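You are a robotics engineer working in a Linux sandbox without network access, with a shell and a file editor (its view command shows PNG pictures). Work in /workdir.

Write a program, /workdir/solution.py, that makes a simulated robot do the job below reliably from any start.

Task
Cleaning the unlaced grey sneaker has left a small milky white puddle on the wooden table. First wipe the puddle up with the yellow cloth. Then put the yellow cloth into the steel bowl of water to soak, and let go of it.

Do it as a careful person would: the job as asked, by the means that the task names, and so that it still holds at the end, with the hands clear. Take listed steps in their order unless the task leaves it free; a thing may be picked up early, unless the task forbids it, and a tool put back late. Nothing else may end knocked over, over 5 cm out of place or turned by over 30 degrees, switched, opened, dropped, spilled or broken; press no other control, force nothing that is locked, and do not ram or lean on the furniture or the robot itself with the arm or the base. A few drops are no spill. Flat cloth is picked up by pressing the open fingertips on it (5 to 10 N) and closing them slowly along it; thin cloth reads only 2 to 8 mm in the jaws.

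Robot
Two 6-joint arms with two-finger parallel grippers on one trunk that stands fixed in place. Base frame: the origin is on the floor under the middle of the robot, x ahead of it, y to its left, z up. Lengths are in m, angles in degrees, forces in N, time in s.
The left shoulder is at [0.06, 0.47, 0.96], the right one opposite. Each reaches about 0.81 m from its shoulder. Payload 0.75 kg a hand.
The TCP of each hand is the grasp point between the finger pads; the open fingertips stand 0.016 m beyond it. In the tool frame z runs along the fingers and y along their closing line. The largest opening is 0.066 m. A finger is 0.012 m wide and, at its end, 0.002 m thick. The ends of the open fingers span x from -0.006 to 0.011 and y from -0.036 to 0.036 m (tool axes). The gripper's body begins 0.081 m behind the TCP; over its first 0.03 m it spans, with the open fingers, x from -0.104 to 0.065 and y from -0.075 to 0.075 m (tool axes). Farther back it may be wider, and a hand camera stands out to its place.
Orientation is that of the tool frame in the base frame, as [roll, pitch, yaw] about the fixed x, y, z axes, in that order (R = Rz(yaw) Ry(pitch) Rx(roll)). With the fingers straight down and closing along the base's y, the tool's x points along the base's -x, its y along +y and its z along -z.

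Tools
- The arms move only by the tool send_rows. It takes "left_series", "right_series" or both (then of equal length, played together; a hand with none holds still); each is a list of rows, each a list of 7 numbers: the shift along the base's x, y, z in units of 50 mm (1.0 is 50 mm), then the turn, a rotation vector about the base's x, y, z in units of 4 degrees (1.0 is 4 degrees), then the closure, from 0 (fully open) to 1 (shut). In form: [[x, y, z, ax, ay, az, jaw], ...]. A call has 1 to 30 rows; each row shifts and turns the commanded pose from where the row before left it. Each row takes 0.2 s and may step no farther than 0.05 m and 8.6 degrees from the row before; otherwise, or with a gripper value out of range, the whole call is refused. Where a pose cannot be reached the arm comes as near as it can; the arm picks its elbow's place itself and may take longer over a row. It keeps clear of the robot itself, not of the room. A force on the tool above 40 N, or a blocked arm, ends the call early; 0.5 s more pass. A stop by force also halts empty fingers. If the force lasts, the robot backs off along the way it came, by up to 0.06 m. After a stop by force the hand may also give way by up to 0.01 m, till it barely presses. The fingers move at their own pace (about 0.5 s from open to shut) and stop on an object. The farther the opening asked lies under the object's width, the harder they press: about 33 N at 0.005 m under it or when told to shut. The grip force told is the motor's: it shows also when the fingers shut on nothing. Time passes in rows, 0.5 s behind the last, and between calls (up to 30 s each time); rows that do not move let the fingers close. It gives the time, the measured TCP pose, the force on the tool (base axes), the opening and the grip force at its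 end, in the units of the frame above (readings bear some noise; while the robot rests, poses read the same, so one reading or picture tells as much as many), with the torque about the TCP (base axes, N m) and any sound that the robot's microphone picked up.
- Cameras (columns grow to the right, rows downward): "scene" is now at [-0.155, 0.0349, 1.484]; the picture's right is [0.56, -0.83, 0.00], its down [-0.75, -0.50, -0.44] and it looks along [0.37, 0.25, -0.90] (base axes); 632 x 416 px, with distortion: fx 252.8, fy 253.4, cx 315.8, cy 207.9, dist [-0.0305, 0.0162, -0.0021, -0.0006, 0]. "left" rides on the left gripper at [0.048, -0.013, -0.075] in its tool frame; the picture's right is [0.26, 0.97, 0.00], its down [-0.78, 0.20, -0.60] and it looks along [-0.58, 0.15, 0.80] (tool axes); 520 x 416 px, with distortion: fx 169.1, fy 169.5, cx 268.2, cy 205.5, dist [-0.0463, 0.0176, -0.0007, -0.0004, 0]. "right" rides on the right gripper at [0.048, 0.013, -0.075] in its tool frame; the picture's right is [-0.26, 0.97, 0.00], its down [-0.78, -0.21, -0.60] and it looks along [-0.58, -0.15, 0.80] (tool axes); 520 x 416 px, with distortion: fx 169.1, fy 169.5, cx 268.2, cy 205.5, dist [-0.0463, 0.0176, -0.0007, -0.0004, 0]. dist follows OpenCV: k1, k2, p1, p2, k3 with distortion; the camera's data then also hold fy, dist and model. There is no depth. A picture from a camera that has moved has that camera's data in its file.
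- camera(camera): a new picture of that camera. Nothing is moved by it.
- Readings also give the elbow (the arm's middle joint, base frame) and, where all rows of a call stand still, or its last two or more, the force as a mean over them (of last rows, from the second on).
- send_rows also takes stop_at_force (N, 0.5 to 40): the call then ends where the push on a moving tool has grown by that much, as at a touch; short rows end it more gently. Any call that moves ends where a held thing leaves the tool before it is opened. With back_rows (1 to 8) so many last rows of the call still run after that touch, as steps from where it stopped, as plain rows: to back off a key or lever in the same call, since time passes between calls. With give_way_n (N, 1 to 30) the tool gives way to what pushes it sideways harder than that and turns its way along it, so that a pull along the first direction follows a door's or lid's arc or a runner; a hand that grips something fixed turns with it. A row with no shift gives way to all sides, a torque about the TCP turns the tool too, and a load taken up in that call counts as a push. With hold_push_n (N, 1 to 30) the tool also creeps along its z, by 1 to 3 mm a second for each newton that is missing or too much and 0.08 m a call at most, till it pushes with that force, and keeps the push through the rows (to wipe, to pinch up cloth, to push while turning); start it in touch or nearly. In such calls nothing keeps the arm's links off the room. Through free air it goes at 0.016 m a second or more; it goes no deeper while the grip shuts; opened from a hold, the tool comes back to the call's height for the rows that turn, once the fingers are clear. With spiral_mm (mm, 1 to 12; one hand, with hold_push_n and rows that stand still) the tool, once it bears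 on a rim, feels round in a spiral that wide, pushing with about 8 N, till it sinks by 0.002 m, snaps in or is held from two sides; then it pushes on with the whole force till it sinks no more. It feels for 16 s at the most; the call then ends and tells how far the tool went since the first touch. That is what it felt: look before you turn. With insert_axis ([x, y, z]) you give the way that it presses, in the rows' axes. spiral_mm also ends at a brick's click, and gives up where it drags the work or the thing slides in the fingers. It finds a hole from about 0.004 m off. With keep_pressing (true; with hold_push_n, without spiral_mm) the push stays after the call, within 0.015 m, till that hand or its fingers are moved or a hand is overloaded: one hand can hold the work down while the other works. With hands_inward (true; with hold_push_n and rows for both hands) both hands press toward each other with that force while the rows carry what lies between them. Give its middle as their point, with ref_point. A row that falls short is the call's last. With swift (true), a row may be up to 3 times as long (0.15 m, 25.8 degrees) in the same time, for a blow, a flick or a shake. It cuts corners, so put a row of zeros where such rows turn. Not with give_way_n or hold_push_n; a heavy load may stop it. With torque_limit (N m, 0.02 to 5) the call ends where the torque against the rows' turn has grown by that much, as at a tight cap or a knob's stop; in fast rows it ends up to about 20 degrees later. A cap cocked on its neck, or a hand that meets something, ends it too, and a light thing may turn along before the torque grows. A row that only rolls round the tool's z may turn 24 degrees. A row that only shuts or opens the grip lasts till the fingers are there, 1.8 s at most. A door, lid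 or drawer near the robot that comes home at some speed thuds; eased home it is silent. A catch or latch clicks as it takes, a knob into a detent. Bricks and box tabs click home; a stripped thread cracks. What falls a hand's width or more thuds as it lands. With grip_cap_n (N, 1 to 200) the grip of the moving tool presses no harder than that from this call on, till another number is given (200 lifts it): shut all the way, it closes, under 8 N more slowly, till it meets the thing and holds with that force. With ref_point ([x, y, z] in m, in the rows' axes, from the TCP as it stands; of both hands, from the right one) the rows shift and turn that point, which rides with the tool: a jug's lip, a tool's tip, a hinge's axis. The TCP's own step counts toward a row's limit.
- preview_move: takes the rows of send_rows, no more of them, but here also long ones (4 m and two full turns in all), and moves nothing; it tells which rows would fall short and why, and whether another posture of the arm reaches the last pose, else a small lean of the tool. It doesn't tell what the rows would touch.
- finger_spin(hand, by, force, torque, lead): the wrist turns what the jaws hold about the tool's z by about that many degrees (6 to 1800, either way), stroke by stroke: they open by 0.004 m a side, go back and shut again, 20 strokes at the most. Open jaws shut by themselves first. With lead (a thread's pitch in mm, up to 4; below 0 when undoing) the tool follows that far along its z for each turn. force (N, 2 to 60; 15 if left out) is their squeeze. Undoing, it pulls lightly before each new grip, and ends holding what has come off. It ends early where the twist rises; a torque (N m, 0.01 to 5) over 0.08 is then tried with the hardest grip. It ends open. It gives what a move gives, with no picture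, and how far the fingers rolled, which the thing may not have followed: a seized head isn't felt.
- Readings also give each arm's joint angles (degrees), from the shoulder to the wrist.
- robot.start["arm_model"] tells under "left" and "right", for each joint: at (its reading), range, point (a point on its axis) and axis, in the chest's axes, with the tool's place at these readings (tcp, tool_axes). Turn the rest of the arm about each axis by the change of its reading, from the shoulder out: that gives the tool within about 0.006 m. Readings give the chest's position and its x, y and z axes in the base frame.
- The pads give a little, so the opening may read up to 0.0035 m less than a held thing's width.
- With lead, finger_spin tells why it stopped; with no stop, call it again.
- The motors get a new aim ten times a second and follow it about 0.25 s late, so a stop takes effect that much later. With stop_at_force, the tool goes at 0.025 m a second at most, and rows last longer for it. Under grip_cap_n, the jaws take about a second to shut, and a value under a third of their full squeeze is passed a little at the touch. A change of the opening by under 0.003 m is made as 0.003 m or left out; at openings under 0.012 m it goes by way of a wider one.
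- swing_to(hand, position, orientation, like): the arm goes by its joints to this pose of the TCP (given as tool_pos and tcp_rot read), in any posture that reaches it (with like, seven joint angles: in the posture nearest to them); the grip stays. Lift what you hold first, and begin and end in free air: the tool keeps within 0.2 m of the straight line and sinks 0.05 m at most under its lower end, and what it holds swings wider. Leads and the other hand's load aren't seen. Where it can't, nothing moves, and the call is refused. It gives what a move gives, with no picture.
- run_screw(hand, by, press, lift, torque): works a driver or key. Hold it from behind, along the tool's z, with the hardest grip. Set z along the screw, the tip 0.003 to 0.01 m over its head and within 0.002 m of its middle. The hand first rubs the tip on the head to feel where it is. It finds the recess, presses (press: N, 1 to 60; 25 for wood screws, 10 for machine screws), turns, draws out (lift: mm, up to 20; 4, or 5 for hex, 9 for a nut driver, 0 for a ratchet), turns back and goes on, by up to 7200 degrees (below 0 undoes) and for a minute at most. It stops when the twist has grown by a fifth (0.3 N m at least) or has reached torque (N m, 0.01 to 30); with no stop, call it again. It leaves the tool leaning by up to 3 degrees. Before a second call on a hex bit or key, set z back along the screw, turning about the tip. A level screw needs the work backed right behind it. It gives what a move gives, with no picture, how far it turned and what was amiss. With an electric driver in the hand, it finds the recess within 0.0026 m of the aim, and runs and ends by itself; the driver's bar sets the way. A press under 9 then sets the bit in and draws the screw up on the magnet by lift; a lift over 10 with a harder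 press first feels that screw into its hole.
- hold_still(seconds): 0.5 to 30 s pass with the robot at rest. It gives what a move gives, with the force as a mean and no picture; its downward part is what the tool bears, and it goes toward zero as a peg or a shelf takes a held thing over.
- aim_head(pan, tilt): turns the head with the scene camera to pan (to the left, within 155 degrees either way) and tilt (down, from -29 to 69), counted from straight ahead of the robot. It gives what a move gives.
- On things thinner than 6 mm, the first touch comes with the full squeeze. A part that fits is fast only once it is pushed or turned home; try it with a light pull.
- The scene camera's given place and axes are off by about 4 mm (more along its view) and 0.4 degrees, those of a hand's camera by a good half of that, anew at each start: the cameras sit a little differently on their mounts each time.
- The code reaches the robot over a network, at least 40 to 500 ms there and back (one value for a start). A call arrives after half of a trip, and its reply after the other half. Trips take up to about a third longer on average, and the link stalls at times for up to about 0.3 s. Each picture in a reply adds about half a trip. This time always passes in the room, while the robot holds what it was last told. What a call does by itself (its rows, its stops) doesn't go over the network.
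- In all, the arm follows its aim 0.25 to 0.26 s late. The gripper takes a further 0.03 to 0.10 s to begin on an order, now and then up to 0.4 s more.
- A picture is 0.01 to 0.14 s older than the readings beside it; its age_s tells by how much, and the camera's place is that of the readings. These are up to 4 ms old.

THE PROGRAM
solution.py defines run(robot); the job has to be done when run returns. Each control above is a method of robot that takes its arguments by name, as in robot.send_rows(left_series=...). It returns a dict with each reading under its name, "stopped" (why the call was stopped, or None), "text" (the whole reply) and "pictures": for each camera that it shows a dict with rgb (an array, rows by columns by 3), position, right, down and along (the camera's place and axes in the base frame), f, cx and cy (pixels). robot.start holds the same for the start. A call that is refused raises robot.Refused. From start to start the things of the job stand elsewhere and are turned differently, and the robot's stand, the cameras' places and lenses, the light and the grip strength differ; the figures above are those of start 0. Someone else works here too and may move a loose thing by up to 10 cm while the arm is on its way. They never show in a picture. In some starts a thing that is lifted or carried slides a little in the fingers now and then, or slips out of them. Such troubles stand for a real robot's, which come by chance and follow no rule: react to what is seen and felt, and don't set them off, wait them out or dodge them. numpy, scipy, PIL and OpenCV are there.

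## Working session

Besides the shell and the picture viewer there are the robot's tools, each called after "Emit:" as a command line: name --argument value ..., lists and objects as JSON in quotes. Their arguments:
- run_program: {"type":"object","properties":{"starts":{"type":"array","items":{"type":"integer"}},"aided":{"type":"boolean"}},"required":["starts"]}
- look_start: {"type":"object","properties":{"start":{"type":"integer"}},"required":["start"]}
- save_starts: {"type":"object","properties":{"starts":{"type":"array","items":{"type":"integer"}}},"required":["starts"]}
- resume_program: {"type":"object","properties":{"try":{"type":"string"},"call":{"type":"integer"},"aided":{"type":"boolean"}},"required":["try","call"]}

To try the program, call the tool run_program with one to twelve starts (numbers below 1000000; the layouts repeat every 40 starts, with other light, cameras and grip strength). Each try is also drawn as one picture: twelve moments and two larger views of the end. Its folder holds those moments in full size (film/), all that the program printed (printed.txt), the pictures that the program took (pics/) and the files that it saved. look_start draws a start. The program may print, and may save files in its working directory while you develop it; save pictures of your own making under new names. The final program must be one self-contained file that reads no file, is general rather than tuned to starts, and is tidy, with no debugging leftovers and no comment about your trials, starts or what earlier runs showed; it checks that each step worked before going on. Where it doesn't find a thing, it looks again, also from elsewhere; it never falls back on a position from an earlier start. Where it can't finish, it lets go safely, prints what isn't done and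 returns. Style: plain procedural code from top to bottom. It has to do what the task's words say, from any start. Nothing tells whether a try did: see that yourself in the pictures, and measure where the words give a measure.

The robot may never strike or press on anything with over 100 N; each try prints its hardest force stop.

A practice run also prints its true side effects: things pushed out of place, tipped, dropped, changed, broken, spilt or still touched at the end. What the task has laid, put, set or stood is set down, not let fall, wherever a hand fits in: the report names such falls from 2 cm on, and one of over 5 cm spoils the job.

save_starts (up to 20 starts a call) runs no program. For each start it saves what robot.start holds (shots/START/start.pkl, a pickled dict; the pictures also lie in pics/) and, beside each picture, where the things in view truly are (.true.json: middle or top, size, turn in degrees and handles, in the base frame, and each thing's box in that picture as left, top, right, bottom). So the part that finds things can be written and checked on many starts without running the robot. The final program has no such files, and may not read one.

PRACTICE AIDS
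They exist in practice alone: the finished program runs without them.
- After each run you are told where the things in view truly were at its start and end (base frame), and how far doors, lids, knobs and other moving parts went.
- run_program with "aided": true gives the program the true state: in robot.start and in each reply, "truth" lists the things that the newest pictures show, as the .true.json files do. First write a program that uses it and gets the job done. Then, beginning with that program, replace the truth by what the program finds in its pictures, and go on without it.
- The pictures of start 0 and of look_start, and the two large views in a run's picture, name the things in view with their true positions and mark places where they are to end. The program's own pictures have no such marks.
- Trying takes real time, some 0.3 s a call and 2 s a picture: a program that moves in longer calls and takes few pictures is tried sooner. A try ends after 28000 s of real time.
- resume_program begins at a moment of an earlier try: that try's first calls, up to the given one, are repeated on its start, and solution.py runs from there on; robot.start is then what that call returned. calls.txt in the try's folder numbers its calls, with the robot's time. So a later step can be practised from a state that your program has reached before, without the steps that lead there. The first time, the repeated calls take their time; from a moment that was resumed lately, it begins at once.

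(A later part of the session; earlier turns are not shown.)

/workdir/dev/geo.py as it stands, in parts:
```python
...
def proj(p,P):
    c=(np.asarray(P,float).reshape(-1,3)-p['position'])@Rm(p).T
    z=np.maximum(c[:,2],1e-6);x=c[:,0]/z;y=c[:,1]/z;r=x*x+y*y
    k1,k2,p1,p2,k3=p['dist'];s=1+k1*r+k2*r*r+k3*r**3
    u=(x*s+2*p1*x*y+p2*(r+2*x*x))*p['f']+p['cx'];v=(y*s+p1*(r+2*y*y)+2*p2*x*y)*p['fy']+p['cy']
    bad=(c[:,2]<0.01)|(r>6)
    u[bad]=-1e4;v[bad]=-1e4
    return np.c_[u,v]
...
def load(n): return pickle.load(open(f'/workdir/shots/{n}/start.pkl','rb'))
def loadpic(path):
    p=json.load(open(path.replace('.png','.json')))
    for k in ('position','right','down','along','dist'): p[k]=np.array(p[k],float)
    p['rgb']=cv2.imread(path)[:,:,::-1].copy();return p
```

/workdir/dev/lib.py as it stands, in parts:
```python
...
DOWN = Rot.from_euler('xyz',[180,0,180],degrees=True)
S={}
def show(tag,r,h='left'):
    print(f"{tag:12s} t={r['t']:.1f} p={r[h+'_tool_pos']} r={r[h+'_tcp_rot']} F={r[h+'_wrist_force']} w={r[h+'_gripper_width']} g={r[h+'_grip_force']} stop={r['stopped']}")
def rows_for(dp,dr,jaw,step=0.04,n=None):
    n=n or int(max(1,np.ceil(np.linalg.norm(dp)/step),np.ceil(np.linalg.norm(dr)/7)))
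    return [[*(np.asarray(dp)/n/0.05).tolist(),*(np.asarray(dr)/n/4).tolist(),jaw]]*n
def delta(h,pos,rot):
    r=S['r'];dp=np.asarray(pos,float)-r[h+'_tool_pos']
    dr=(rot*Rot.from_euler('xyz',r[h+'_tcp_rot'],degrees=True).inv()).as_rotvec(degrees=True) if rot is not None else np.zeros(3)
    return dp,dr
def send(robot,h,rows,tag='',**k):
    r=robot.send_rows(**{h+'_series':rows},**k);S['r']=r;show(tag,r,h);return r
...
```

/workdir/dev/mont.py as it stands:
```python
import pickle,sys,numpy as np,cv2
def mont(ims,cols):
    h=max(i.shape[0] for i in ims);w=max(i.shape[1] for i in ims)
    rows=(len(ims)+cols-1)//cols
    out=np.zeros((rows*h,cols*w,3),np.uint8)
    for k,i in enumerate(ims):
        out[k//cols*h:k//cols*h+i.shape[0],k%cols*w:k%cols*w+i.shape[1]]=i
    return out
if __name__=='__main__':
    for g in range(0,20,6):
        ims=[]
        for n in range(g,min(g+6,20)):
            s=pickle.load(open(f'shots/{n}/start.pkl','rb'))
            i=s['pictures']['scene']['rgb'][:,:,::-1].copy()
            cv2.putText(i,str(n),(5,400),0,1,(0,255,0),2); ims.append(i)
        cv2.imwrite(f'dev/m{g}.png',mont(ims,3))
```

View /workdir/dev/a.png

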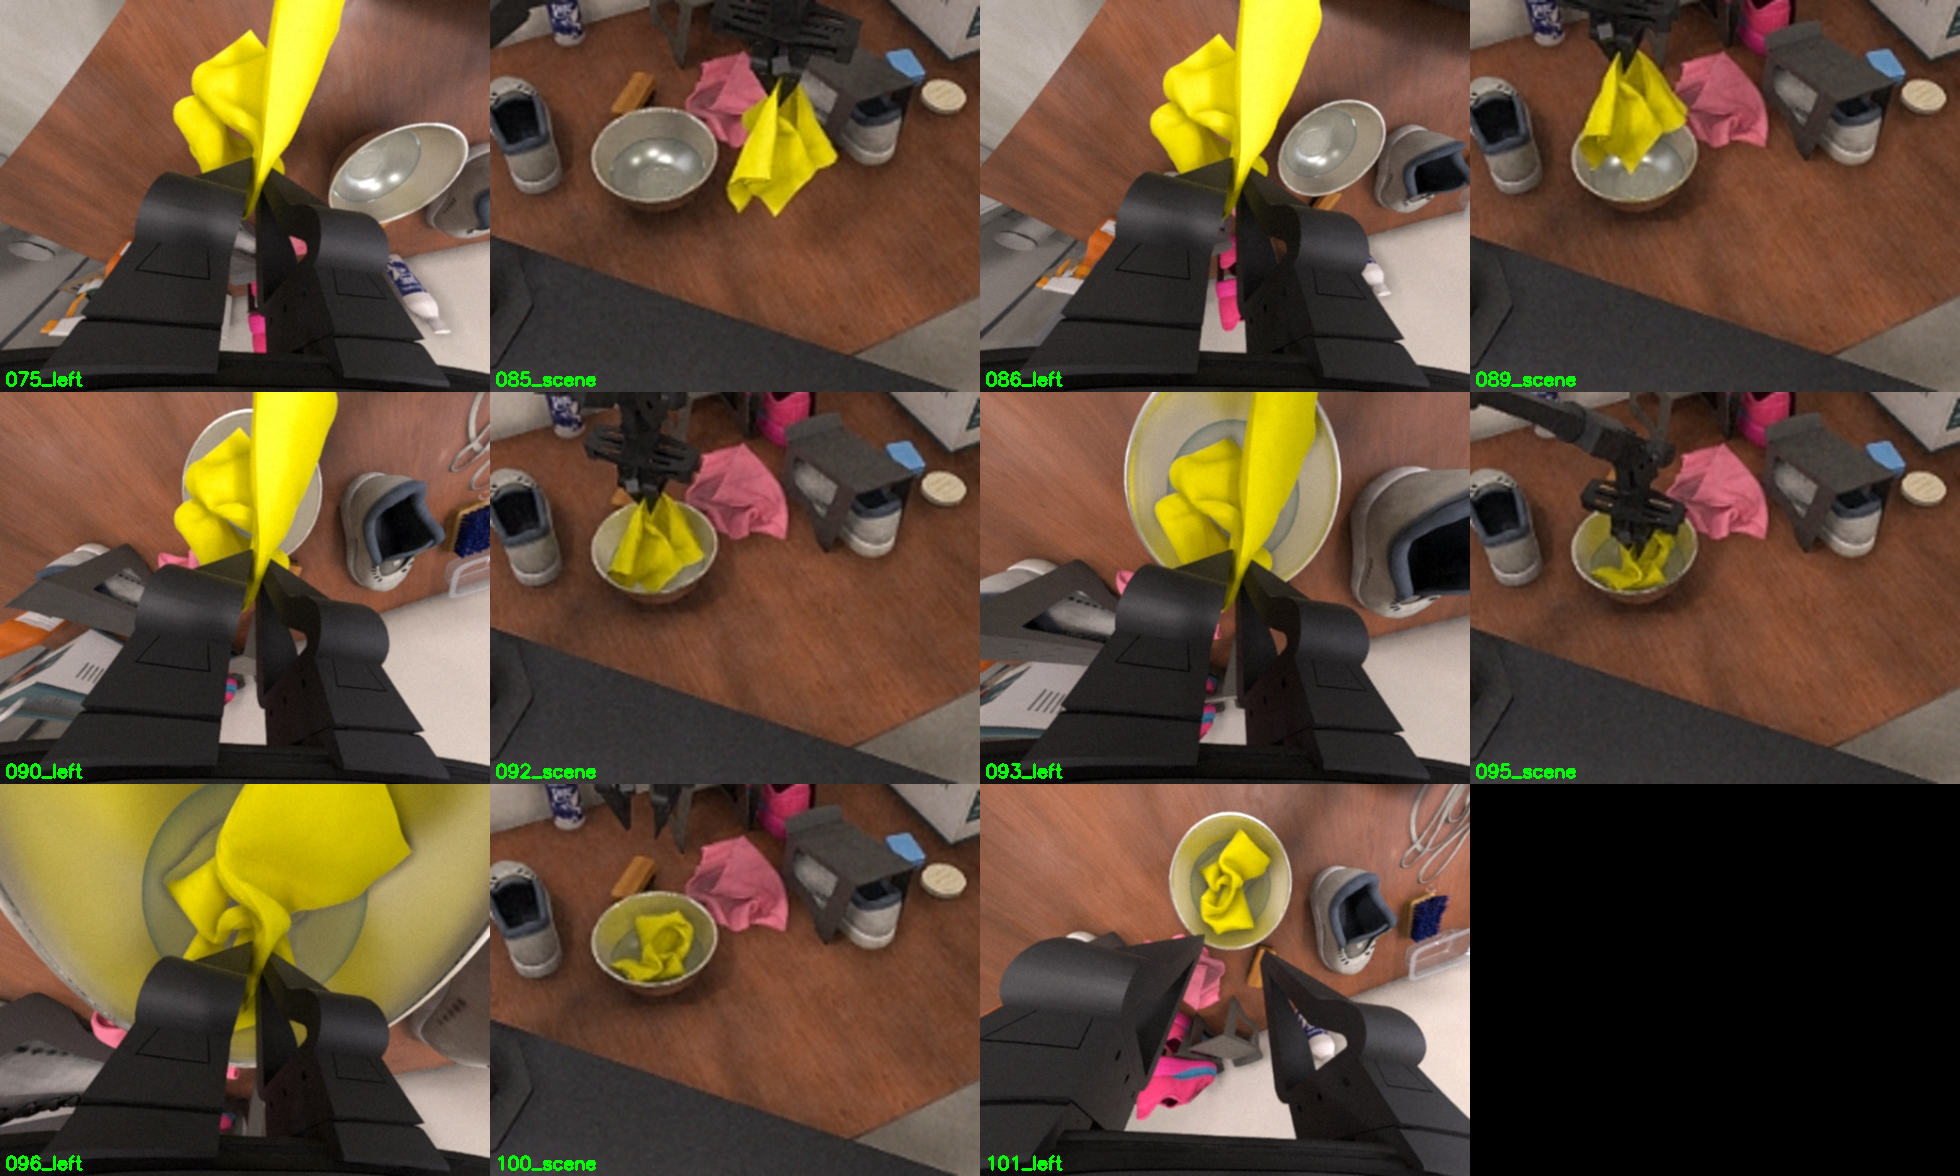

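View /workdir/dev/b.png

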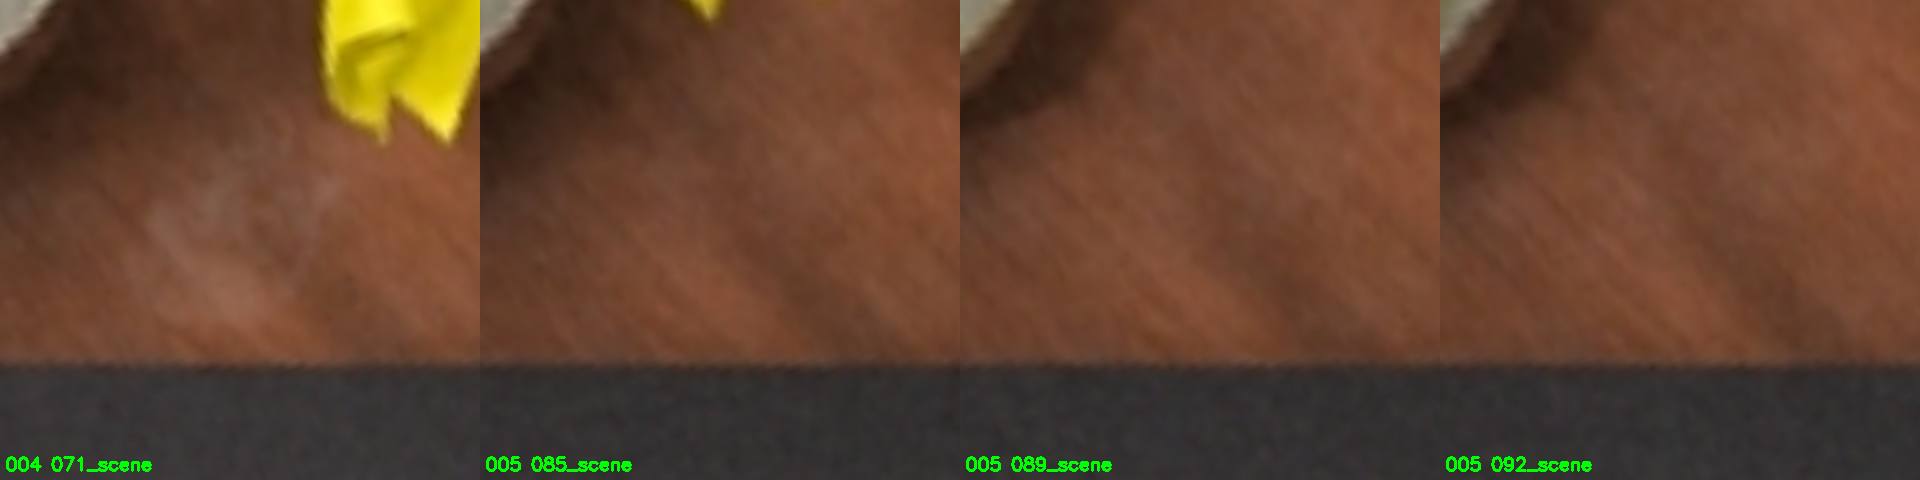

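```bash
cd /workdir && cat > dev/per.py <<'E'
import cv2
import numpy as np
from scipy import ndimage

TABLE_Z = 0.75
BOWL_R, RIM_Z = 0.091, TABLE_Z + 0.087
DECK_X, DECK_Z = 0.18, 0.835
SHOULDER = np.array([0.06, 0.47, 0.96])
CELL = 0.002
GRID = np.stack(np.meshgrid(np.arange(0.10, 0.80, CELL), np.arange(-0.35, 0.80, CELL), indexing="ij"), -1)

def to_pixels(pic, points):
    axes = np.array([pic["right"], pic["down"], pic["along"]], float)
    p = (points - np.asarray(pic["position"])) @ axes.T
    depth = np.maximum(p[..., 2], 1e-3)
    x, y = p[..., 0] / depth, p[..., 1] / depth
    r2 = x * x + y * y
    k1, k2, p1, p2, k3 = pic.get("dist", np.zeros(5))
    s = 1 + r2 * (k1 + r2 * (k2 + r2 * k3))
    u = pic["cx"] + pic["f"] * (x * s + 2 * p1 * x * y + p2 * (r2 + 2 * x * x))
    v = pic["cy"] + pic.get("fy", pic["f"]) * (y * s + 2 * p2 * x * y + p1 * (r2 + 2 * y * y))
    return np.where((r2 < 6)[..., None], np.stack([u, v], -1), -10.0)

def plan_view(pic, z):
    uv = to_pixels(pic, np.dstack([GRID, np.full(GRID.shape[:2], z)])).astype(np.float32)
    return cv2.remap(np.ascontiguousarray(pic["rgb"]), uv, None, cv2.INTER_LINEAR)

def colours(rgb):
    h, s, v = cv2.split(cv2.cvtColor(rgb, cv2.COLOR_RGB2HSV))
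    yellow = (h >= 23) & (h <= 36) & (s > 150) & (v > 80)
    wood = (h >= 2) & (h <= 17) & (s > 75) & (v > 30)
    pale = (s < 70) & (v > 95)
    return yellow, wood, pale

def ring(r0, r1):
    n = int(0.12 / CELL)
    r = np.hypot(*np.mgrid[-n:n + 1, -n:n + 1]) * CELL
    k = ((r >= r0) & (r < r1)).astype(np.float32)
    return k / k.sum()

def find_bowl(pic):
    view = plan_view(pic, RIM_Z)
    yellow, wood, pale = colours(view)
    rgb = view.astype(np.float32)
    steel = (rgb[..., 1] > 0.82 * rgb[..., 0]) & (rgb[..., 1] > 75) & ~yellow
    inner = cv2.filter2D(steel.astype(np.float32) - wood, -1, ring(BOWL_R - 0.008, BOWL_R))
    outer = cv2.filter2D(wood.astype(np.float32) - steel, -1, ring(BOWL_R + 0.002, BOWL_R + 0.010))
    score = (inner + outer) / 2
    best = np.unravel_index(score.argmax(), score.shape)
    far = np.linalg.norm(GRID-GRID[best],axis=-1)>0.05
    return GRID[best], score[best], score[far].max()

def blobs(mask, least_area):
    labels, count = ndimage.label(mask)
    areas = np.bincount(labels.ravel())[1:] * CELL ** 2
    return [labels == i + 1 for i in np.argsort(-areas) if areas[i] >= least_area]

def grown(mask, by):
    return ndimage.distance_transform_edt(~mask) * CELL <= by

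def find_cloth(pic):
    b = blobs(colours(plan_view(pic, TABLE_Z + 0.025))[0], 0.001)
    return b[0] if b else None

def puddles(pic):
    view = plan_view(pic, TABLE_Z)
    yellow, wood, pale = colours(view)
    c = pic['position']
    hidden = GRID[...,0] < DECK_X + (DECK_X-c[0])*(DECK_Z-TABLE_Z)/(c[2]-DECK_Z)+0.008
    out=[]
    for b in blobs(ndimage.binary_opening(pale, iterations=2), 0.0004):
        around = grown(b,0.016)&~grown(b,0.006)&~hidden&~yellow
        core=ndimage.binary_erosion(b,iterations=2)
        if not around.any() or not core.any(): continue
        out.append((round(wood[around].mean(),2), GRID[b].mean(0).round(3).tolist(), round(b.sum()*CELL**2*1e4,1), view[core].mean(0).round().tolist(), round(view[core][:,1].std(),1), GRID[b].min(0).round(3).tolist()))
    return sorted(out,reverse=True)
E
cd dev && python3 -c "
from geo import *
from per import *
import glob,time
for n in range(20):
    s=load(n);p=s['pictures']['scene']
    th=json.load(open(f'../shots/{n}/pics/000_scene.true.json'))['things']
    c=[x for x in th if x['name']=='microfibre cloth'][0]; b=[x for x in th if x['name']=='steel bowl'][0]
    t=time.time()
    B,sc,s2=find_bowl(p);m=find_cloth(p);pp=puddles(p)
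    print(n,'bowl',((B-b['centre'][:2])*1000).round(),round(sc,2),round(s2,2),'cloth',((GRID[m].mean(0)-c['centre'][:2])*1000).round(),m.sum()*CELL**2, 'd',np.linalg.norm(np.array(pp[0][1])-B).round(3),round(time.time()-t,2))
    for q in pp[:3]: print('      ',*q)
for f in sorted(glob.glob('../runs/00[345]*/pics/*scene.png')):
    print(f,find_bowl(loadpic(f)))
"
```

```text
0 bowl [-9. -1.] 0.77 0.23 cloth [-14.   1.] 0.031532 d 0.581 0.28
       1.0 [0.319, -0.247] 493.6 [146.0, 135.0, 122.0] 15.6 [0.212, -0.35]
       1.0 [0.275, 0.191] 48.0 [186.0, 176.0, 172.0] 5.1 [0.234, 0.156]
       0.83 [0.459, 0.37] 355.9 [150.0, 140.0, 126.0] 25.2 [0.354, 0.264]
1 bowl [-3.  0.] 0.51 0.33 cloth [-3.  3.] 0.033299999999999996 d 0.578 0.25
       1.0 [0.329, -0.246] 513.7 [137.0, 135.0, 130.0] 15.5 [0.22, -0.35]
       1.0 [0.284, 0.194] 47.1 [167.0, 166.0, 171.0] 10.4 [0.244, 0.16]
       0.93 [0.772, -0.073] 42.5 [196.0, 187.0, 164.0] 20.0 [0.736, -0.114]
2 bowl [-6. -6.] 0.61 0.26 cloth [-9. -5.] 0.032372 d 0.603 0.24
       1.0 [0.32, -0.247] 497.3 [141.0, 136.0, 135.0] 18.4 [0.214, -0.35]
       1.0 [0.279, 0.186] 52.0 [184.0, 181.0, 192.0] 6.1 [0.238, 0.148]
       0.9 [0.769, -0.083] 46.6 [200.0, 188.0, 169.0] 22.1 [0.73, -0.124]
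3 bowl [0. 2.] 0.64 0.23 cloth [-6.  1.] 0.03216 d 0.637 0.19
       1.0 [0.324, -0.248] 488.2 [129.0, 120.0, 106.0] 13.6 [0.218, -0.35]
       1.0 [0.249, 0.227] 43.4 [170.0, 163.0, 158.0] 4.5 [0.22, 0.19]
       0.84 [0.435, 0.431] 351.4 [126.0, 120.0, 106.0] 20.9 [0.324, 0.326]
4 bowl [-2. -3.] 0.55 0.25 cloth [-2. -1.] 0.032792 d 0.161 0.22
       1.0 [0.253, 0.225] 47.0 [167.0, 168.0, 171.0] 6.2 [0.222, 0.188]
       0.83 [0.424, 0.4] 374.2 [127.0, 127.0, 117.0] 21.4 [0.314, 0.292]
       0.75 [0.202, 0.731] 5.0 [153.0, 138.0, 127.0] 13.7 [0.182, 0.724]
5 bowl [-5.  0.] 0.66 0.24 cloth [-10.   3.] 0.032 d 0.58 0.23
       1.0 [0.322, -0.244] 522.0 [154.0, 152.0, 149.0] 18.8 [0.214, -0.35]
       1.0 [0.279, 0.192] 51.3 [202.0, 203.0, 210.0] 7.0 [0.238, 0.154]
       0.87 [0.22, 0.701] 7.3 [174.0, 156.0, 147.0] 18.4 [0.192, 0.69]
6 bowl [-1. -3.] 0.58 0.24 cloth [-4. -1.] 0.032388 d 0.6 0.22
       1.0 [0.324, -0.246] 504.0 [137.0, 136.0, 130.0] 14.4 [0.216, -0.35]
       1.0 [0.25, 0.225] 41.7 [168.0, 170.0, 177.0] 7.1 [0.218, 0.19]
       0.96 [0.404, 0.401] 370.6 [131.0, 132.0, 124.0] 22.0 [0.296, 0.294]
7 bowl [0. 7.] 0.5 0.23 cloth [-1.  7.] 0.032796 d 0.606 0.22
       1.0 [0.331, -0.243] 534.7 [137.0, 131.0, 123.0] 16.0 [0.22, -0.35]
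       1.0 [0.286, 0.198] 52.2 [174.0, 170.0, 172.0] 5.8 [0.246, 0.16]
       0.85 [0.486, 0.403] 379.2 [132.0, 128.0, 118.0] 21.8 [0.376, 0.296]
8 bowl [-1. -3.] 0.51 0.23 cloth [-1.  0.] 0.032816 d 0.603 0.24
       1.0 [0.332, -0.247] 499.8 [149.0, 149.0, 144.0] 16.4 [0.224, -0.35]
       1.0 [0.255, 0.226] 41.4 [178.0, 179.0, 186.0] 11.3 [0.226, 0.192]
       0.93 [0.412, 0.401] 380.8 [144.0, 145.0, 137.0] 23.7 [0.304, 0.292]
9 bowl [3. 7.] 0.57 0.23 cloth [3. 5.] 0.032732 d 0.598 0.22
       1.0 [0.337, -0.246] 504.6 [154.0, 142.0, 129.0] 15.7 [0.23, -0.35]
       1.0 [0.289, 0.196] 49.5 [202.0, 192.0, 188.0] 4.3 [0.25, 0.16]
       0.97 [0.778, -0.07] 23.4 [231.0, 209.0, 174.0] 7.0 [0.754, -0.106]
10 bowl [1. 3.] 0.71 0.23 cloth [-5.  5.] 0.029292 d 0.62 0.24
       1.0 [0.329, -0.245] 518.0 [177.0, 166.0, 149.0] 18.1 [0.22, -0.35]
       1.0 [0.252, 0.229] 44.8 [221.0, 212.0, 205.0] 4.7 [0.22, 0.192]
       0.85 [0.44, 0.417] 358.6 [167.0, 159.0, 140.0] 24.3 [0.334, 0.312]
11 bowl [ 3. 13.] 0.57 0.23 cloth [ 3. 11.] 0.032951999999999995 d 0.579 0.26
       1.0 [0.337, -0.243] 532.0 [159.0, 148.0, 137.0] 15.8 [0.226, -0.35]
       1.0 [0.324, 0.166] 51.3 [197.0, 187.0, 188.0] 5.6 [0.284, 0.13]
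       1.0 [0.227, 0.787] 8.7 [180.0, 193.0, 213.0] 17.6 [0.208, 0.766]
12 bowl [-13.  -3.] 0.82 0.29 cloth [-17.   1.] 0.031636 d 0.571 0.26
       1.0 [0.314, -0.246] 505.9 [184.0, 169.0, 156.0] 19.2 [0.208, -0.35]
       1.0 [0.306, 0.155] 48.2 [232.0, 218.0, 215.0] 5.7 [0.268, 0.118]
       0.99 [0.214, 0.778] 22.5 [251.0, 250.0, 250.0] 12.5 [0.186, 0.744]
13 bowl [1. 7.] 0.55 0.24 cloth [-1.  9.] 0.032584 d 0.604 0.26
       1.0 [0.334, -0.244] 528.9 [151.0, 146.0, 137.0] 16.5 [0.224, -0.35]
       1.0 [0.252, 0.235] 40.7 [185.0, 182.0, 186.0] 7.7 [0.222, 0.202]
       0.95 [0.402, 0.408] 375.8 [147.0, 144.0, 132.0] 24.3 [0.292, 0.3]
14 bowl [-5. -7.] 0.77 0.25 cloth [-12.  -5.] 0.031391999999999996 d 0.175 0.23
       1.0 [0.278, 0.185] 48.3 [206.0, 199.0, 200.0] 4.5 [0.24, 0.148]
       0.97 [0.317, -0.247] 487.5 [159.0, 151.0, 141.0] 17.1 [0.212, -0.35]
       0.82 [0.465, 0.356] 357.4 [160.0, 154.0, 141.0] 25.9 [0.36, 0.25]
15 bowl [-6.  6.] 0.55 0.23 cloth [-7. 10.] 0.032355999999999996 d 0.64 0.26
       1.0 [0.33, -0.243] 542.1 [145.0, 143.0, 140.0] 16.7 [0.218, -0.35]
       1.0 [0.249, 0.235] 47.8 [186.0, 187.0, 197.0] 8.4 [0.218, 0.198]
       1.0 [0.207, 0.7] 6.8 [160.0, 145.0, 140.0] 13.6 [0.188, 0.682]
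16 bowl [-7. -2.] 0.89 0.24 cloth [-11.   3.] 0.03058 d 0.606 0.2
       1.0 [0.321, -0.245] 511.6 [138.0, 126.0, 110.0] 14.4 [0.212, -0.35]
       1.0 [0.243, 0.226] 43.3 [171.0, 161.0, 154.0] 3.4 [0.212, 0.192]
       0.98 [0.788, -0.14] 4.5 [178.0, 160.0, 148.0] 6.4 [0.776, -0.152]
17 bowl [1. 5.] 0.65 0.26 cloth [-4.  2.] 0.032147999999999996 d 0.556 0.23
       1.0 [0.326, -0.245] 509.6 [162.0, 147.0, 139.0] 16.9 [0.218, -0.35]
       1.0 [0.319, 0.157] 49.1 [206.0, 191.0, 193.0] 4.6 [0.28, 0.122]
       1.0 [0.212, 0.773] 25.9 [197.0, 201.0, 204.0] 19.0 [0.182, 0.726]
18 bowl [2. 4.] 0.64 0.3 cloth [-3.  4.] 0.031896 d 0.54 0.27
       1.0 [0.331, -0.245] 512.8 [180.0, 167.0, 155.0] 17.9 [0.222, -0.35]
       1.0 [0.321, 0.159] 43.1 [206.0, 195.0, 195.0] 8.1 [0.284, 0.126]
       1.0 [0.224, 0.773] 23.1 [184.0, 197.0, 224.0] 15.7 [0.196, 0.732]
19 bowl [-3. -1.] 0.76 0.29 cloth [-7.  1.] 0.031688 d 0.57 0.27
       1.0 [0.326, -0.246] 510.2 [164.0, 155.0, 139.0] 18.4 [0.218, -0.35]
       1.0 [0.28, 0.191] 42.5 [199.0, 193.0, 189.0] 6.5 [0.244, 0.158]
       0.94 [0.442, 0.363] 357.4 [156.0, 151.0, 133.0] 25.0 [0.336, 0.258]
../runs/003_start0/pics/000_scene.png (array([0.384, 0.33 ]), np.float32(0.7706311), np.float32(0.22666168))
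../runs/003_start0/pics/021_scene.png (array([0.384, 0.33 ]), np.float32(0.6421325), np.float32(0.23521462))
../runs/003_start0/pics/041_scene.png (array([0.384, 0.33 ]), np.float32(0.57089067), np.float32(0.23866424))
../runs/003_start0/pics/045_scene.png (array([0.384, 0.33 ]), np.float32(0.57476705), np.float32(0.23704612))
../runs/003_start0/pics/048_scene.png (array([0.386, 0.33 ]), np.float32(0.7162328), np.float32(0.23602368))
../runs/004_start0/pics/055_scene.png (array([0.384, 0.334]), np.float32(0.36854976), np.float32(0.23485899))
../runs/004_start0/pics/059_scene.png (array([0.386, 0.332]), np.float32(0.79544526), np.float32(0.23613036))
../runs/004_start0/pics/063_scene.png (array([0.388, 0.334]), np.float32(0.54332924), np.float32(0.23510791))
../runs/004_start0/pics/067_scene.png (array([0.386, 0.334]), np.float32(0.48751736), np.float32(0.23877092))
../runs/004_start0/pics/071_scene.png (array([0.386, 0.332]), np.float32(0.7940405), np.float32(0.2353213))
../runs/005_start0/pics/085_scene.png (array([0.386, 0.332]), np.float32(0.79544526), np.float32(0.23683274))
../runs/005_start0/pics/089_scene.png (array([0.384, 0.332]), np.float32(0.6028842), np.float32(0.2273018))
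../runs/005_start0/pics/092_scene.png (array([0.386, 0.332]), np.float32(0.7214695), np.float32(0.22913331))
../runs/005_start0/pics/095_scene.png (array([0.384, 0.332]), np.float32(0.634691), np.float32(0.24210498))
../runs/005_start0/pics/100_scene.png (array([0.386, 0.332]), np.float32(0.79978836), np.float32(0.22519472))
```

```bash
cd /workdir && cat dev/lib.py > solution.py; cat >> solution.py <<'E'
def run(robot):
    S['r']=robot.start
    for p in ([0.12,0.2,0.80],[0.20,0.22,0.768],[0.21,0.22,0.74],[0.225,0.22,0.74],[0.24,0.22,0.72],[0.26,0.22,0.70]):
        for yaw in (0,90,-45):
            dp,dr=delta('left',p,Rot.from_rotvec([0,0,yaw],degrees=True)*DOWN)
            r=robot.preview_move(left_series=rows_for([dp[0],dp[1],-0.1],dr,1,n=1)+rows_for([0,0,dp[2]+0.1],[0,0,0],1,n=1))
            print(p,yaw,r['text'][:200])
    robot.aim_head(pan=-40,tilt=50)
    P=np.array([0.16,-0.16,1.10]);v=P-[-0.14,-0.04,1.5];v/=np.linalg.norm(v)
    z=np.cross([0,0,1],v);z/=np.linalg.norm(z)
    for x in (v,np.cross(z,v)):
        R=Rot.from_matrix(np.array([x,np.cross(z,x),z]).T)
        try:
            r=robot.swing_to(hand='right',position=(P+0.06*z).tolist(),orientation=R.as_euler('xyz',degrees=True).tolist());S['r']=r;show('swing',r,'right')
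        except robot.Refused as e: print(e);continue
        send(robot,'right',[[0,0,0,0,0,0,1]],'shut')
        robot.camera(camera='scene')
    send(robot,'left',[[0,0,0,0,0,0,1]],'shut')
    send(robot,'left',[[0,0,0,0,0,0,1]],'shut')
    robot.camera(camera='left')
E
```

```text
(no output)
```

Emit:
run_program --starts '[8]' --aided true

```text
start 8: the program ran to its end; ended at 14 s after 28 calls; force stops 0; side effects: none; picture: runs/006_start8/film.png
truly, at the start (base frame, m): microfibre cloth middle [0.352, 0.082, 0.768], its own corners [[0.213, 0.048, 0.753], [0.313, 0.041, 0.778], [0.458, 0.132, 0.764], [0.329, 0.154, 0.752]], 45% lying open; steel bowl middle [0.339, 0.359, 0.793], turned 134.0 degrees; unlaced sneaker middle [0.375, 0.63, 0.814], turned 45.0 degrees; horsehair brush middle [0.508, 0.479, 0.771], turned 1.0 degrees; bottle cap middle [0.651, 0.694, 0.931], turned -57.0 degrees
truly, at the end (base frame, m): microfibre cloth middle [0.352, 0.082, 0.768], its own corners [[0.213, 0.048, 0.753], [0.313, 0.041, 0.778], [0.458, 0.132, 0.764], [0.329, 0.154, 0.752]], 45% lying open; steel bowl middle [0.339, 0.359, 0.793], turned 134.0 degrees; unlaced sneaker middle [0.375, 0.63, 0.814], turned 45.0 degrees; horsehair brush middle [0.508, 0.479, 0.771], turned 1.0 degrees; bottle cap middle [0.651, 0.694, 0.931], turned -57.0 degrees
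4] 90 left hand would fall short: row 2 (row 2: the arm would meet the robot's body; short by 0.108 m and 0.0 degrees; no clear posture reaches the last pose from here)
[0.21, 0.22, 0.74] -45 left hand would fall short: row 2 (row 2: the arm would meet the robot's body; short by 0.108 m and 0.0 degrees; no clear posture reaches the last pose from here)
[0.225, 0.22, 0.74] 0 left hand would fall short: row 2 (row 2: the arm would meet the robot's body; short by 0.023 m and 0.0 degrees; no clear posture reaches the last pose from here; it does with the tool turned by [0.0,
[0.225, 0.22, 0.74] 90 left hand would fall short: row 2 (row 2: the arm would meet the robot's body; short by 0.075 m and 0.0 degrees; no clear posture reaches the last pose from here; it does with the tool turned by [-21.
[0.225, 0.22, 0.74] -45 left hand would fall short: row 2 (row 2: the arm would meet the robot's body; short by 0.074 m and 0.0 degrees; no clear posture reaches the last pose from here; it does with the tool turned by [-21.
[0.24, 0.22, 0.72] 0 left hand would fall short: row 2 (row 2: the arm would meet the robot's body; short by 0.037 m and 0.0 degrees; no clear posture reaches the last pose from here; it does with the tool turned by [-11.
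[0.24, 0.22, 0.72] 90 left hand would fall short: row 2 (row 2: the arm would meet the robot's body; short by 0.038 m and 0.0 degrees; no clear posture reaches the last pose from here; it does with the tool turned by [-11.
[0.24, 0.22, 0.72] -45 left hand would fall short: row 2 (row 2: the arm would meet the robot's body; short by 0.067 m and 0.0 degrees; no clear posture reaches the last pose from here; it does with the tool turned by [-11.
[0.26, 0.22, 0.7] 0 every row is in reach
[0.26, 0.22, 0.7] 90 every row is in reach
[0.26, 0.22, 0.7] -45 every row is in reach
swing        t=7.3 p=[0.1847, -0.102, 1.0903] r=[-92.4, 50.7, -24.1] F=[4.0, 12.9, 1.7] w=0.0659 g=0.2 stop=None
shut         t=8.6 p=[0.1821, -0.1015, 1.0911] r=[-92.1, 50.8, -23.0] F=[0.4, 9.2, 1.0] w=0.0 g=26.2 stop=None
swing        t=10.7 p=[0.1831, -0.1021, 1.0909] r=[91.8, 39.5, 159.3] F=[2.9, 6.4, -1.2] w=0.0 g=26.4 stop=None
shut         t=11.6 p=[0.1831, -0.1022, 1.0909] r=[91.8, 39.5, 159.3] F=[3.3, 6.2, -0.6] w=0.0 g=26.0 stop=None
shut         t=13.0 p=[0.3543, 0.4595, 1.1198] r=[179.9, -0.7, 180.0] F=[-3.8, -0.1, -3.0] w=0.0 g=25.2 stop=None
shut         t=13.8 p=[0.3543, 0.4595, 1.1198] r=[179.9, -0.6, 180.0] F=[-3.2, 0.5, -2.1] w=0.0 g=25.6 stop=None
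```

```bash
cd /workdir; head -9 runs/006_start8/printed.txt | cut -c1-150; cd dev; python3 -c "
from geo import *
from mont import mont
import glob
from scipy.spatial.transform import Rotation as Rot
fs=sorted(glob.glob('../runs/006_start8/pics/*scene.png'))[1:]
ims=[]
for f,(P,e,ax) in zip(fs,(([0.1821, -0.1015, 1.0911],[-92.1, 50.8, -23.0],1),([0.1831, -0.1022, 1.0909],[91.8, 39.5, 159.3],0))):
    p=loadpic(f);R=Rot.from_euler('xyz',e,degrees=True).as_matrix()
    res=0.0003
    a=np.arange(-0.14,0.14,res);z=np.arange(-0.22,0.04,res);A,Z=np.meshgrid(a,z)
    uv=proj(p,P+A[...,None]*R[:,ax]+Z[...,None]*R[:,2]).astype(np.float32).reshape(*A.shape,2)
    im=cv2.remap(p['rgb'][:,:,::-1].copy(),uv,None,cv2.INTER_CUBIC)
    im=(255*(im/255.)**0.6).astype(np.uint8)
    for g in np.arange(-0.2,0.14,0.02):
        r=int(round((g+.22)/res));c=int(round((g+.14)/res))
        if 0<=r<im.shape[0]: im[r,::4]=(0,255,0);cv2.putText(im,f'{g:.2f}',(2,r),0,.4,(0,0,255))
        if 0<=c<im.shape[1]: im[::4,c]=(0,255,0);cv2.putText(im,f'{g:.2f}',(c,12),0,.4,(0,0,255))
    ims.append(im)
cv2.imwrite('a.png',mont(ims,2))
"
```

```text
[0.12, 0.2, 0.8] 0 left hand would fall short: row 2 (row 2: the arm would meet the robot's body; short by 0.049 m and 0.0 degrees; no clear posture r
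[0.12, 0.2, 0.8] 90 left hand would fall short: row 2 (row 2: the arm would meet the robot's body; short by 0.048 m and 0.0 degrees; no clear posture 
[0.12, 0.2, 0.8] -45 left hand would fall short: row 2 (row 2: the arm would meet the robot's body; short by 0.049 m and 0.0 degrees; no clear posture
[0.2, 0.22, 0.768] 0 left hand would fall short: row 2 (row 2: the arm would meet the robot's body; short by 0.026 m and 0.0 degrees; no clear posture
[0.2, 0.22, 0.768] 90 left hand would fall short: row 2 (row 2: the arm would meet the robot's body; short by 0.079 m and 0.0 degrees; no clear postur
[0.2, 0.22, 0.768] -45 left hand would fall short: row 2 (row 2: the arm would meet the robot's body; short by 0.081 m and 0.0 degrees; no clear postu
[0.21, 0.22, 0.74] 0 left hand would fall short: row 2 (row 2: the arm would meet the robot's body; short by 0.023 m and 0.0 degrees; no clear posture
[0.21, 0.22, 0.74] 90 left hand would fall short: row 2 (row 2: the arm would meet the robot's body; short by 0.108 m and 0.0 degrees; no clear postur
[0.21, 0.22, 0.74] -45 left hand would fall short: row 2 (row 2: the arm would meet the robot's body; short by 0.108 m and 0.0 degrees; no clear postu
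```

View /workdir/dev/a.png

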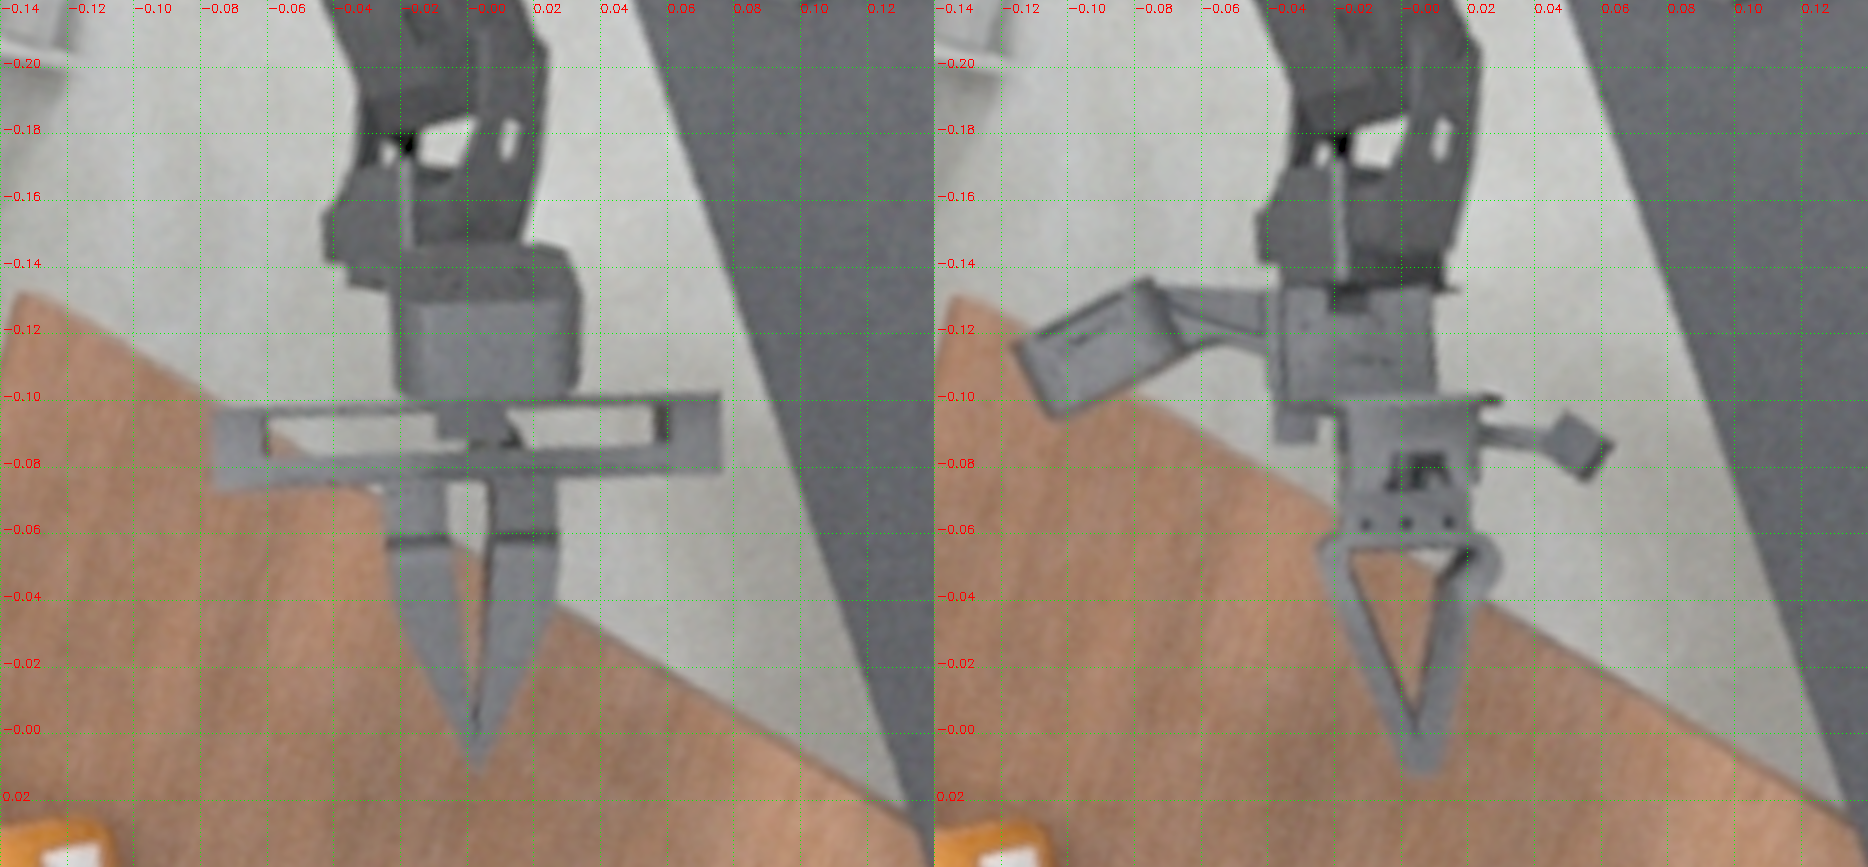

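```bash
cd /workdir/dev && cat > t1.py <<'E'
from geo import *
from per import *
from mont import mont
import glob
def fb(pic,R,g):
    view = plan_view(pic, RIM_Z)
    yellow, wood, pale = colours(view)
    rgb = view.astype(np.float32)
    steel = (rgb[..., 1] > 0.82 * rgb[..., 0]) & (rgb[..., 1] > 75) & ~yellow
    score = cv2.filter2D(steel.astype(np.float32) - (wood&~steel), -1, (ring(R-g - 0.008, R-g)-ring(R+g,R+g+0.008))/2)
    best = np.unravel_index(score.argmax(), score.shape)
    far = np.linalg.norm(GRID-GRID[best],axis=-1)>0.05
    return GRID[best], score[best], score[far].max()
P=[load(n)['pictures']['scene'] for n in range(20)]
T=[[x for x in json.load(open(f'../shots/{n}/pics/000_scene.true.json'))['things'] if x['name']=='steel bowl'][0]['centre'][:2] for n in range(20)]
Q=[loadpic(f) for f in sorted(glob.glob('../runs/00[345]*/pics/*scene.png'))]
for R,g in ((0.092,0.001),(0.094,0.001),(0.095,0.001),(0.094,0.002),(0.094,0.003)):
    o=[fb(p,R,g) for p in P];e=np.array([a[0]-t for a,t in zip(o,T)])*1000
    q=[fb(p,R,g) for p in Q]
    print(R,g,'min',min(a[1] for a in o),'second',max(a[2] for a in o),e.mean(0),e.std(0),np.round([a[1] for a in q],2),np.ptp([a[0] for a in q],axis=0))
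ims=[]
for f in ('004_start0/pics/059','004_start0/pics/071','005_start0/pics/085','005_start0/pics/100'):
    p=loadpic(f'../runs/{f}_scene.png');v=plan_view(p,0.75).astype(np.float32)[20:170,190:350][::-1,::-1]
    s=cv2.GaussianBlur(v,(0,0),2);w=s[...,2]/(s[...,0]+1)
    print(f,np.percentile(w[60:100,60:100],[5,50,95,99]).round(3))
    ims.append(np.vstack([cv2.resize(v[:,:,::-1].astype(np.uint8),None,fx=3,fy=3),cv2.resize(cv2.applyColorMap(np.clip((w-0.3)/0.4*255,0,255).astype(np.uint8),cv2.COLORMAP_JET),None,fx=3,fy=3)]))
cv2.imwrite('a.png',mont(ims,4))
E
python3 t1.py
```

```text
0.092 0.001 min 0.5034274 second 0.32907465 [-2.4   1.35] [4.01746189 4.98272014] [0.76 0.64 0.57 0.57 0.71 0.37 0.78 0.53 0.48 0.77 0.78 0.61 0.69 0.62
 0.76] [0.004 0.004]
0.094 0.001 min 0.6357828 second 0.34231317 [0.2  2.05] [4.82286222 5.37098687] [0.91 0.71 0.6  0.6  0.81 0.38 0.91 0.6  0.56 0.92 0.92 0.65 0.81 0.68
 0.92] [0.002 0.004]
0.095 0.001 min 0.7210031 second 0.33324656 [0.6  2.05] [4.95378643 5.40809578] [0.91 0.7  0.59 0.6  0.8  0.37 0.91 0.61 0.57 0.91 0.91 0.63 0.78 0.66
 0.91] [0.002 0.002]
0.094 0.002 min 0.7210031 second 0.38420063 [0.6  2.25] [5.22876658 5.29032135] [0.92 0.72 0.61 0.61 0.82 0.38 0.93 0.63 0.57 0.93 0.93 0.65 0.79 0.68
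 0.92] [0.002 0.004]
0.094 0.003 min 0.83165634 second 0.40838522 [0.4  2.55] [5.58032257 5.15242661] [0.93 0.72 0.61 0.62 0.83 0.39 0.94 0.64 0.57 0.94 0.94 0.66 0.79 0.69
 0.92] [0.004 0.004]
004_start0/pics/059 [0.45  0.836 0.93  0.94 ]
004_start0/pics/071 [0.435 0.488 0.535 0.556]
005_start0/pics/085 [0.4   0.427 0.457 0.461]
005_start0/pics/100 [0.404 0.428 0.463 0.467]
```

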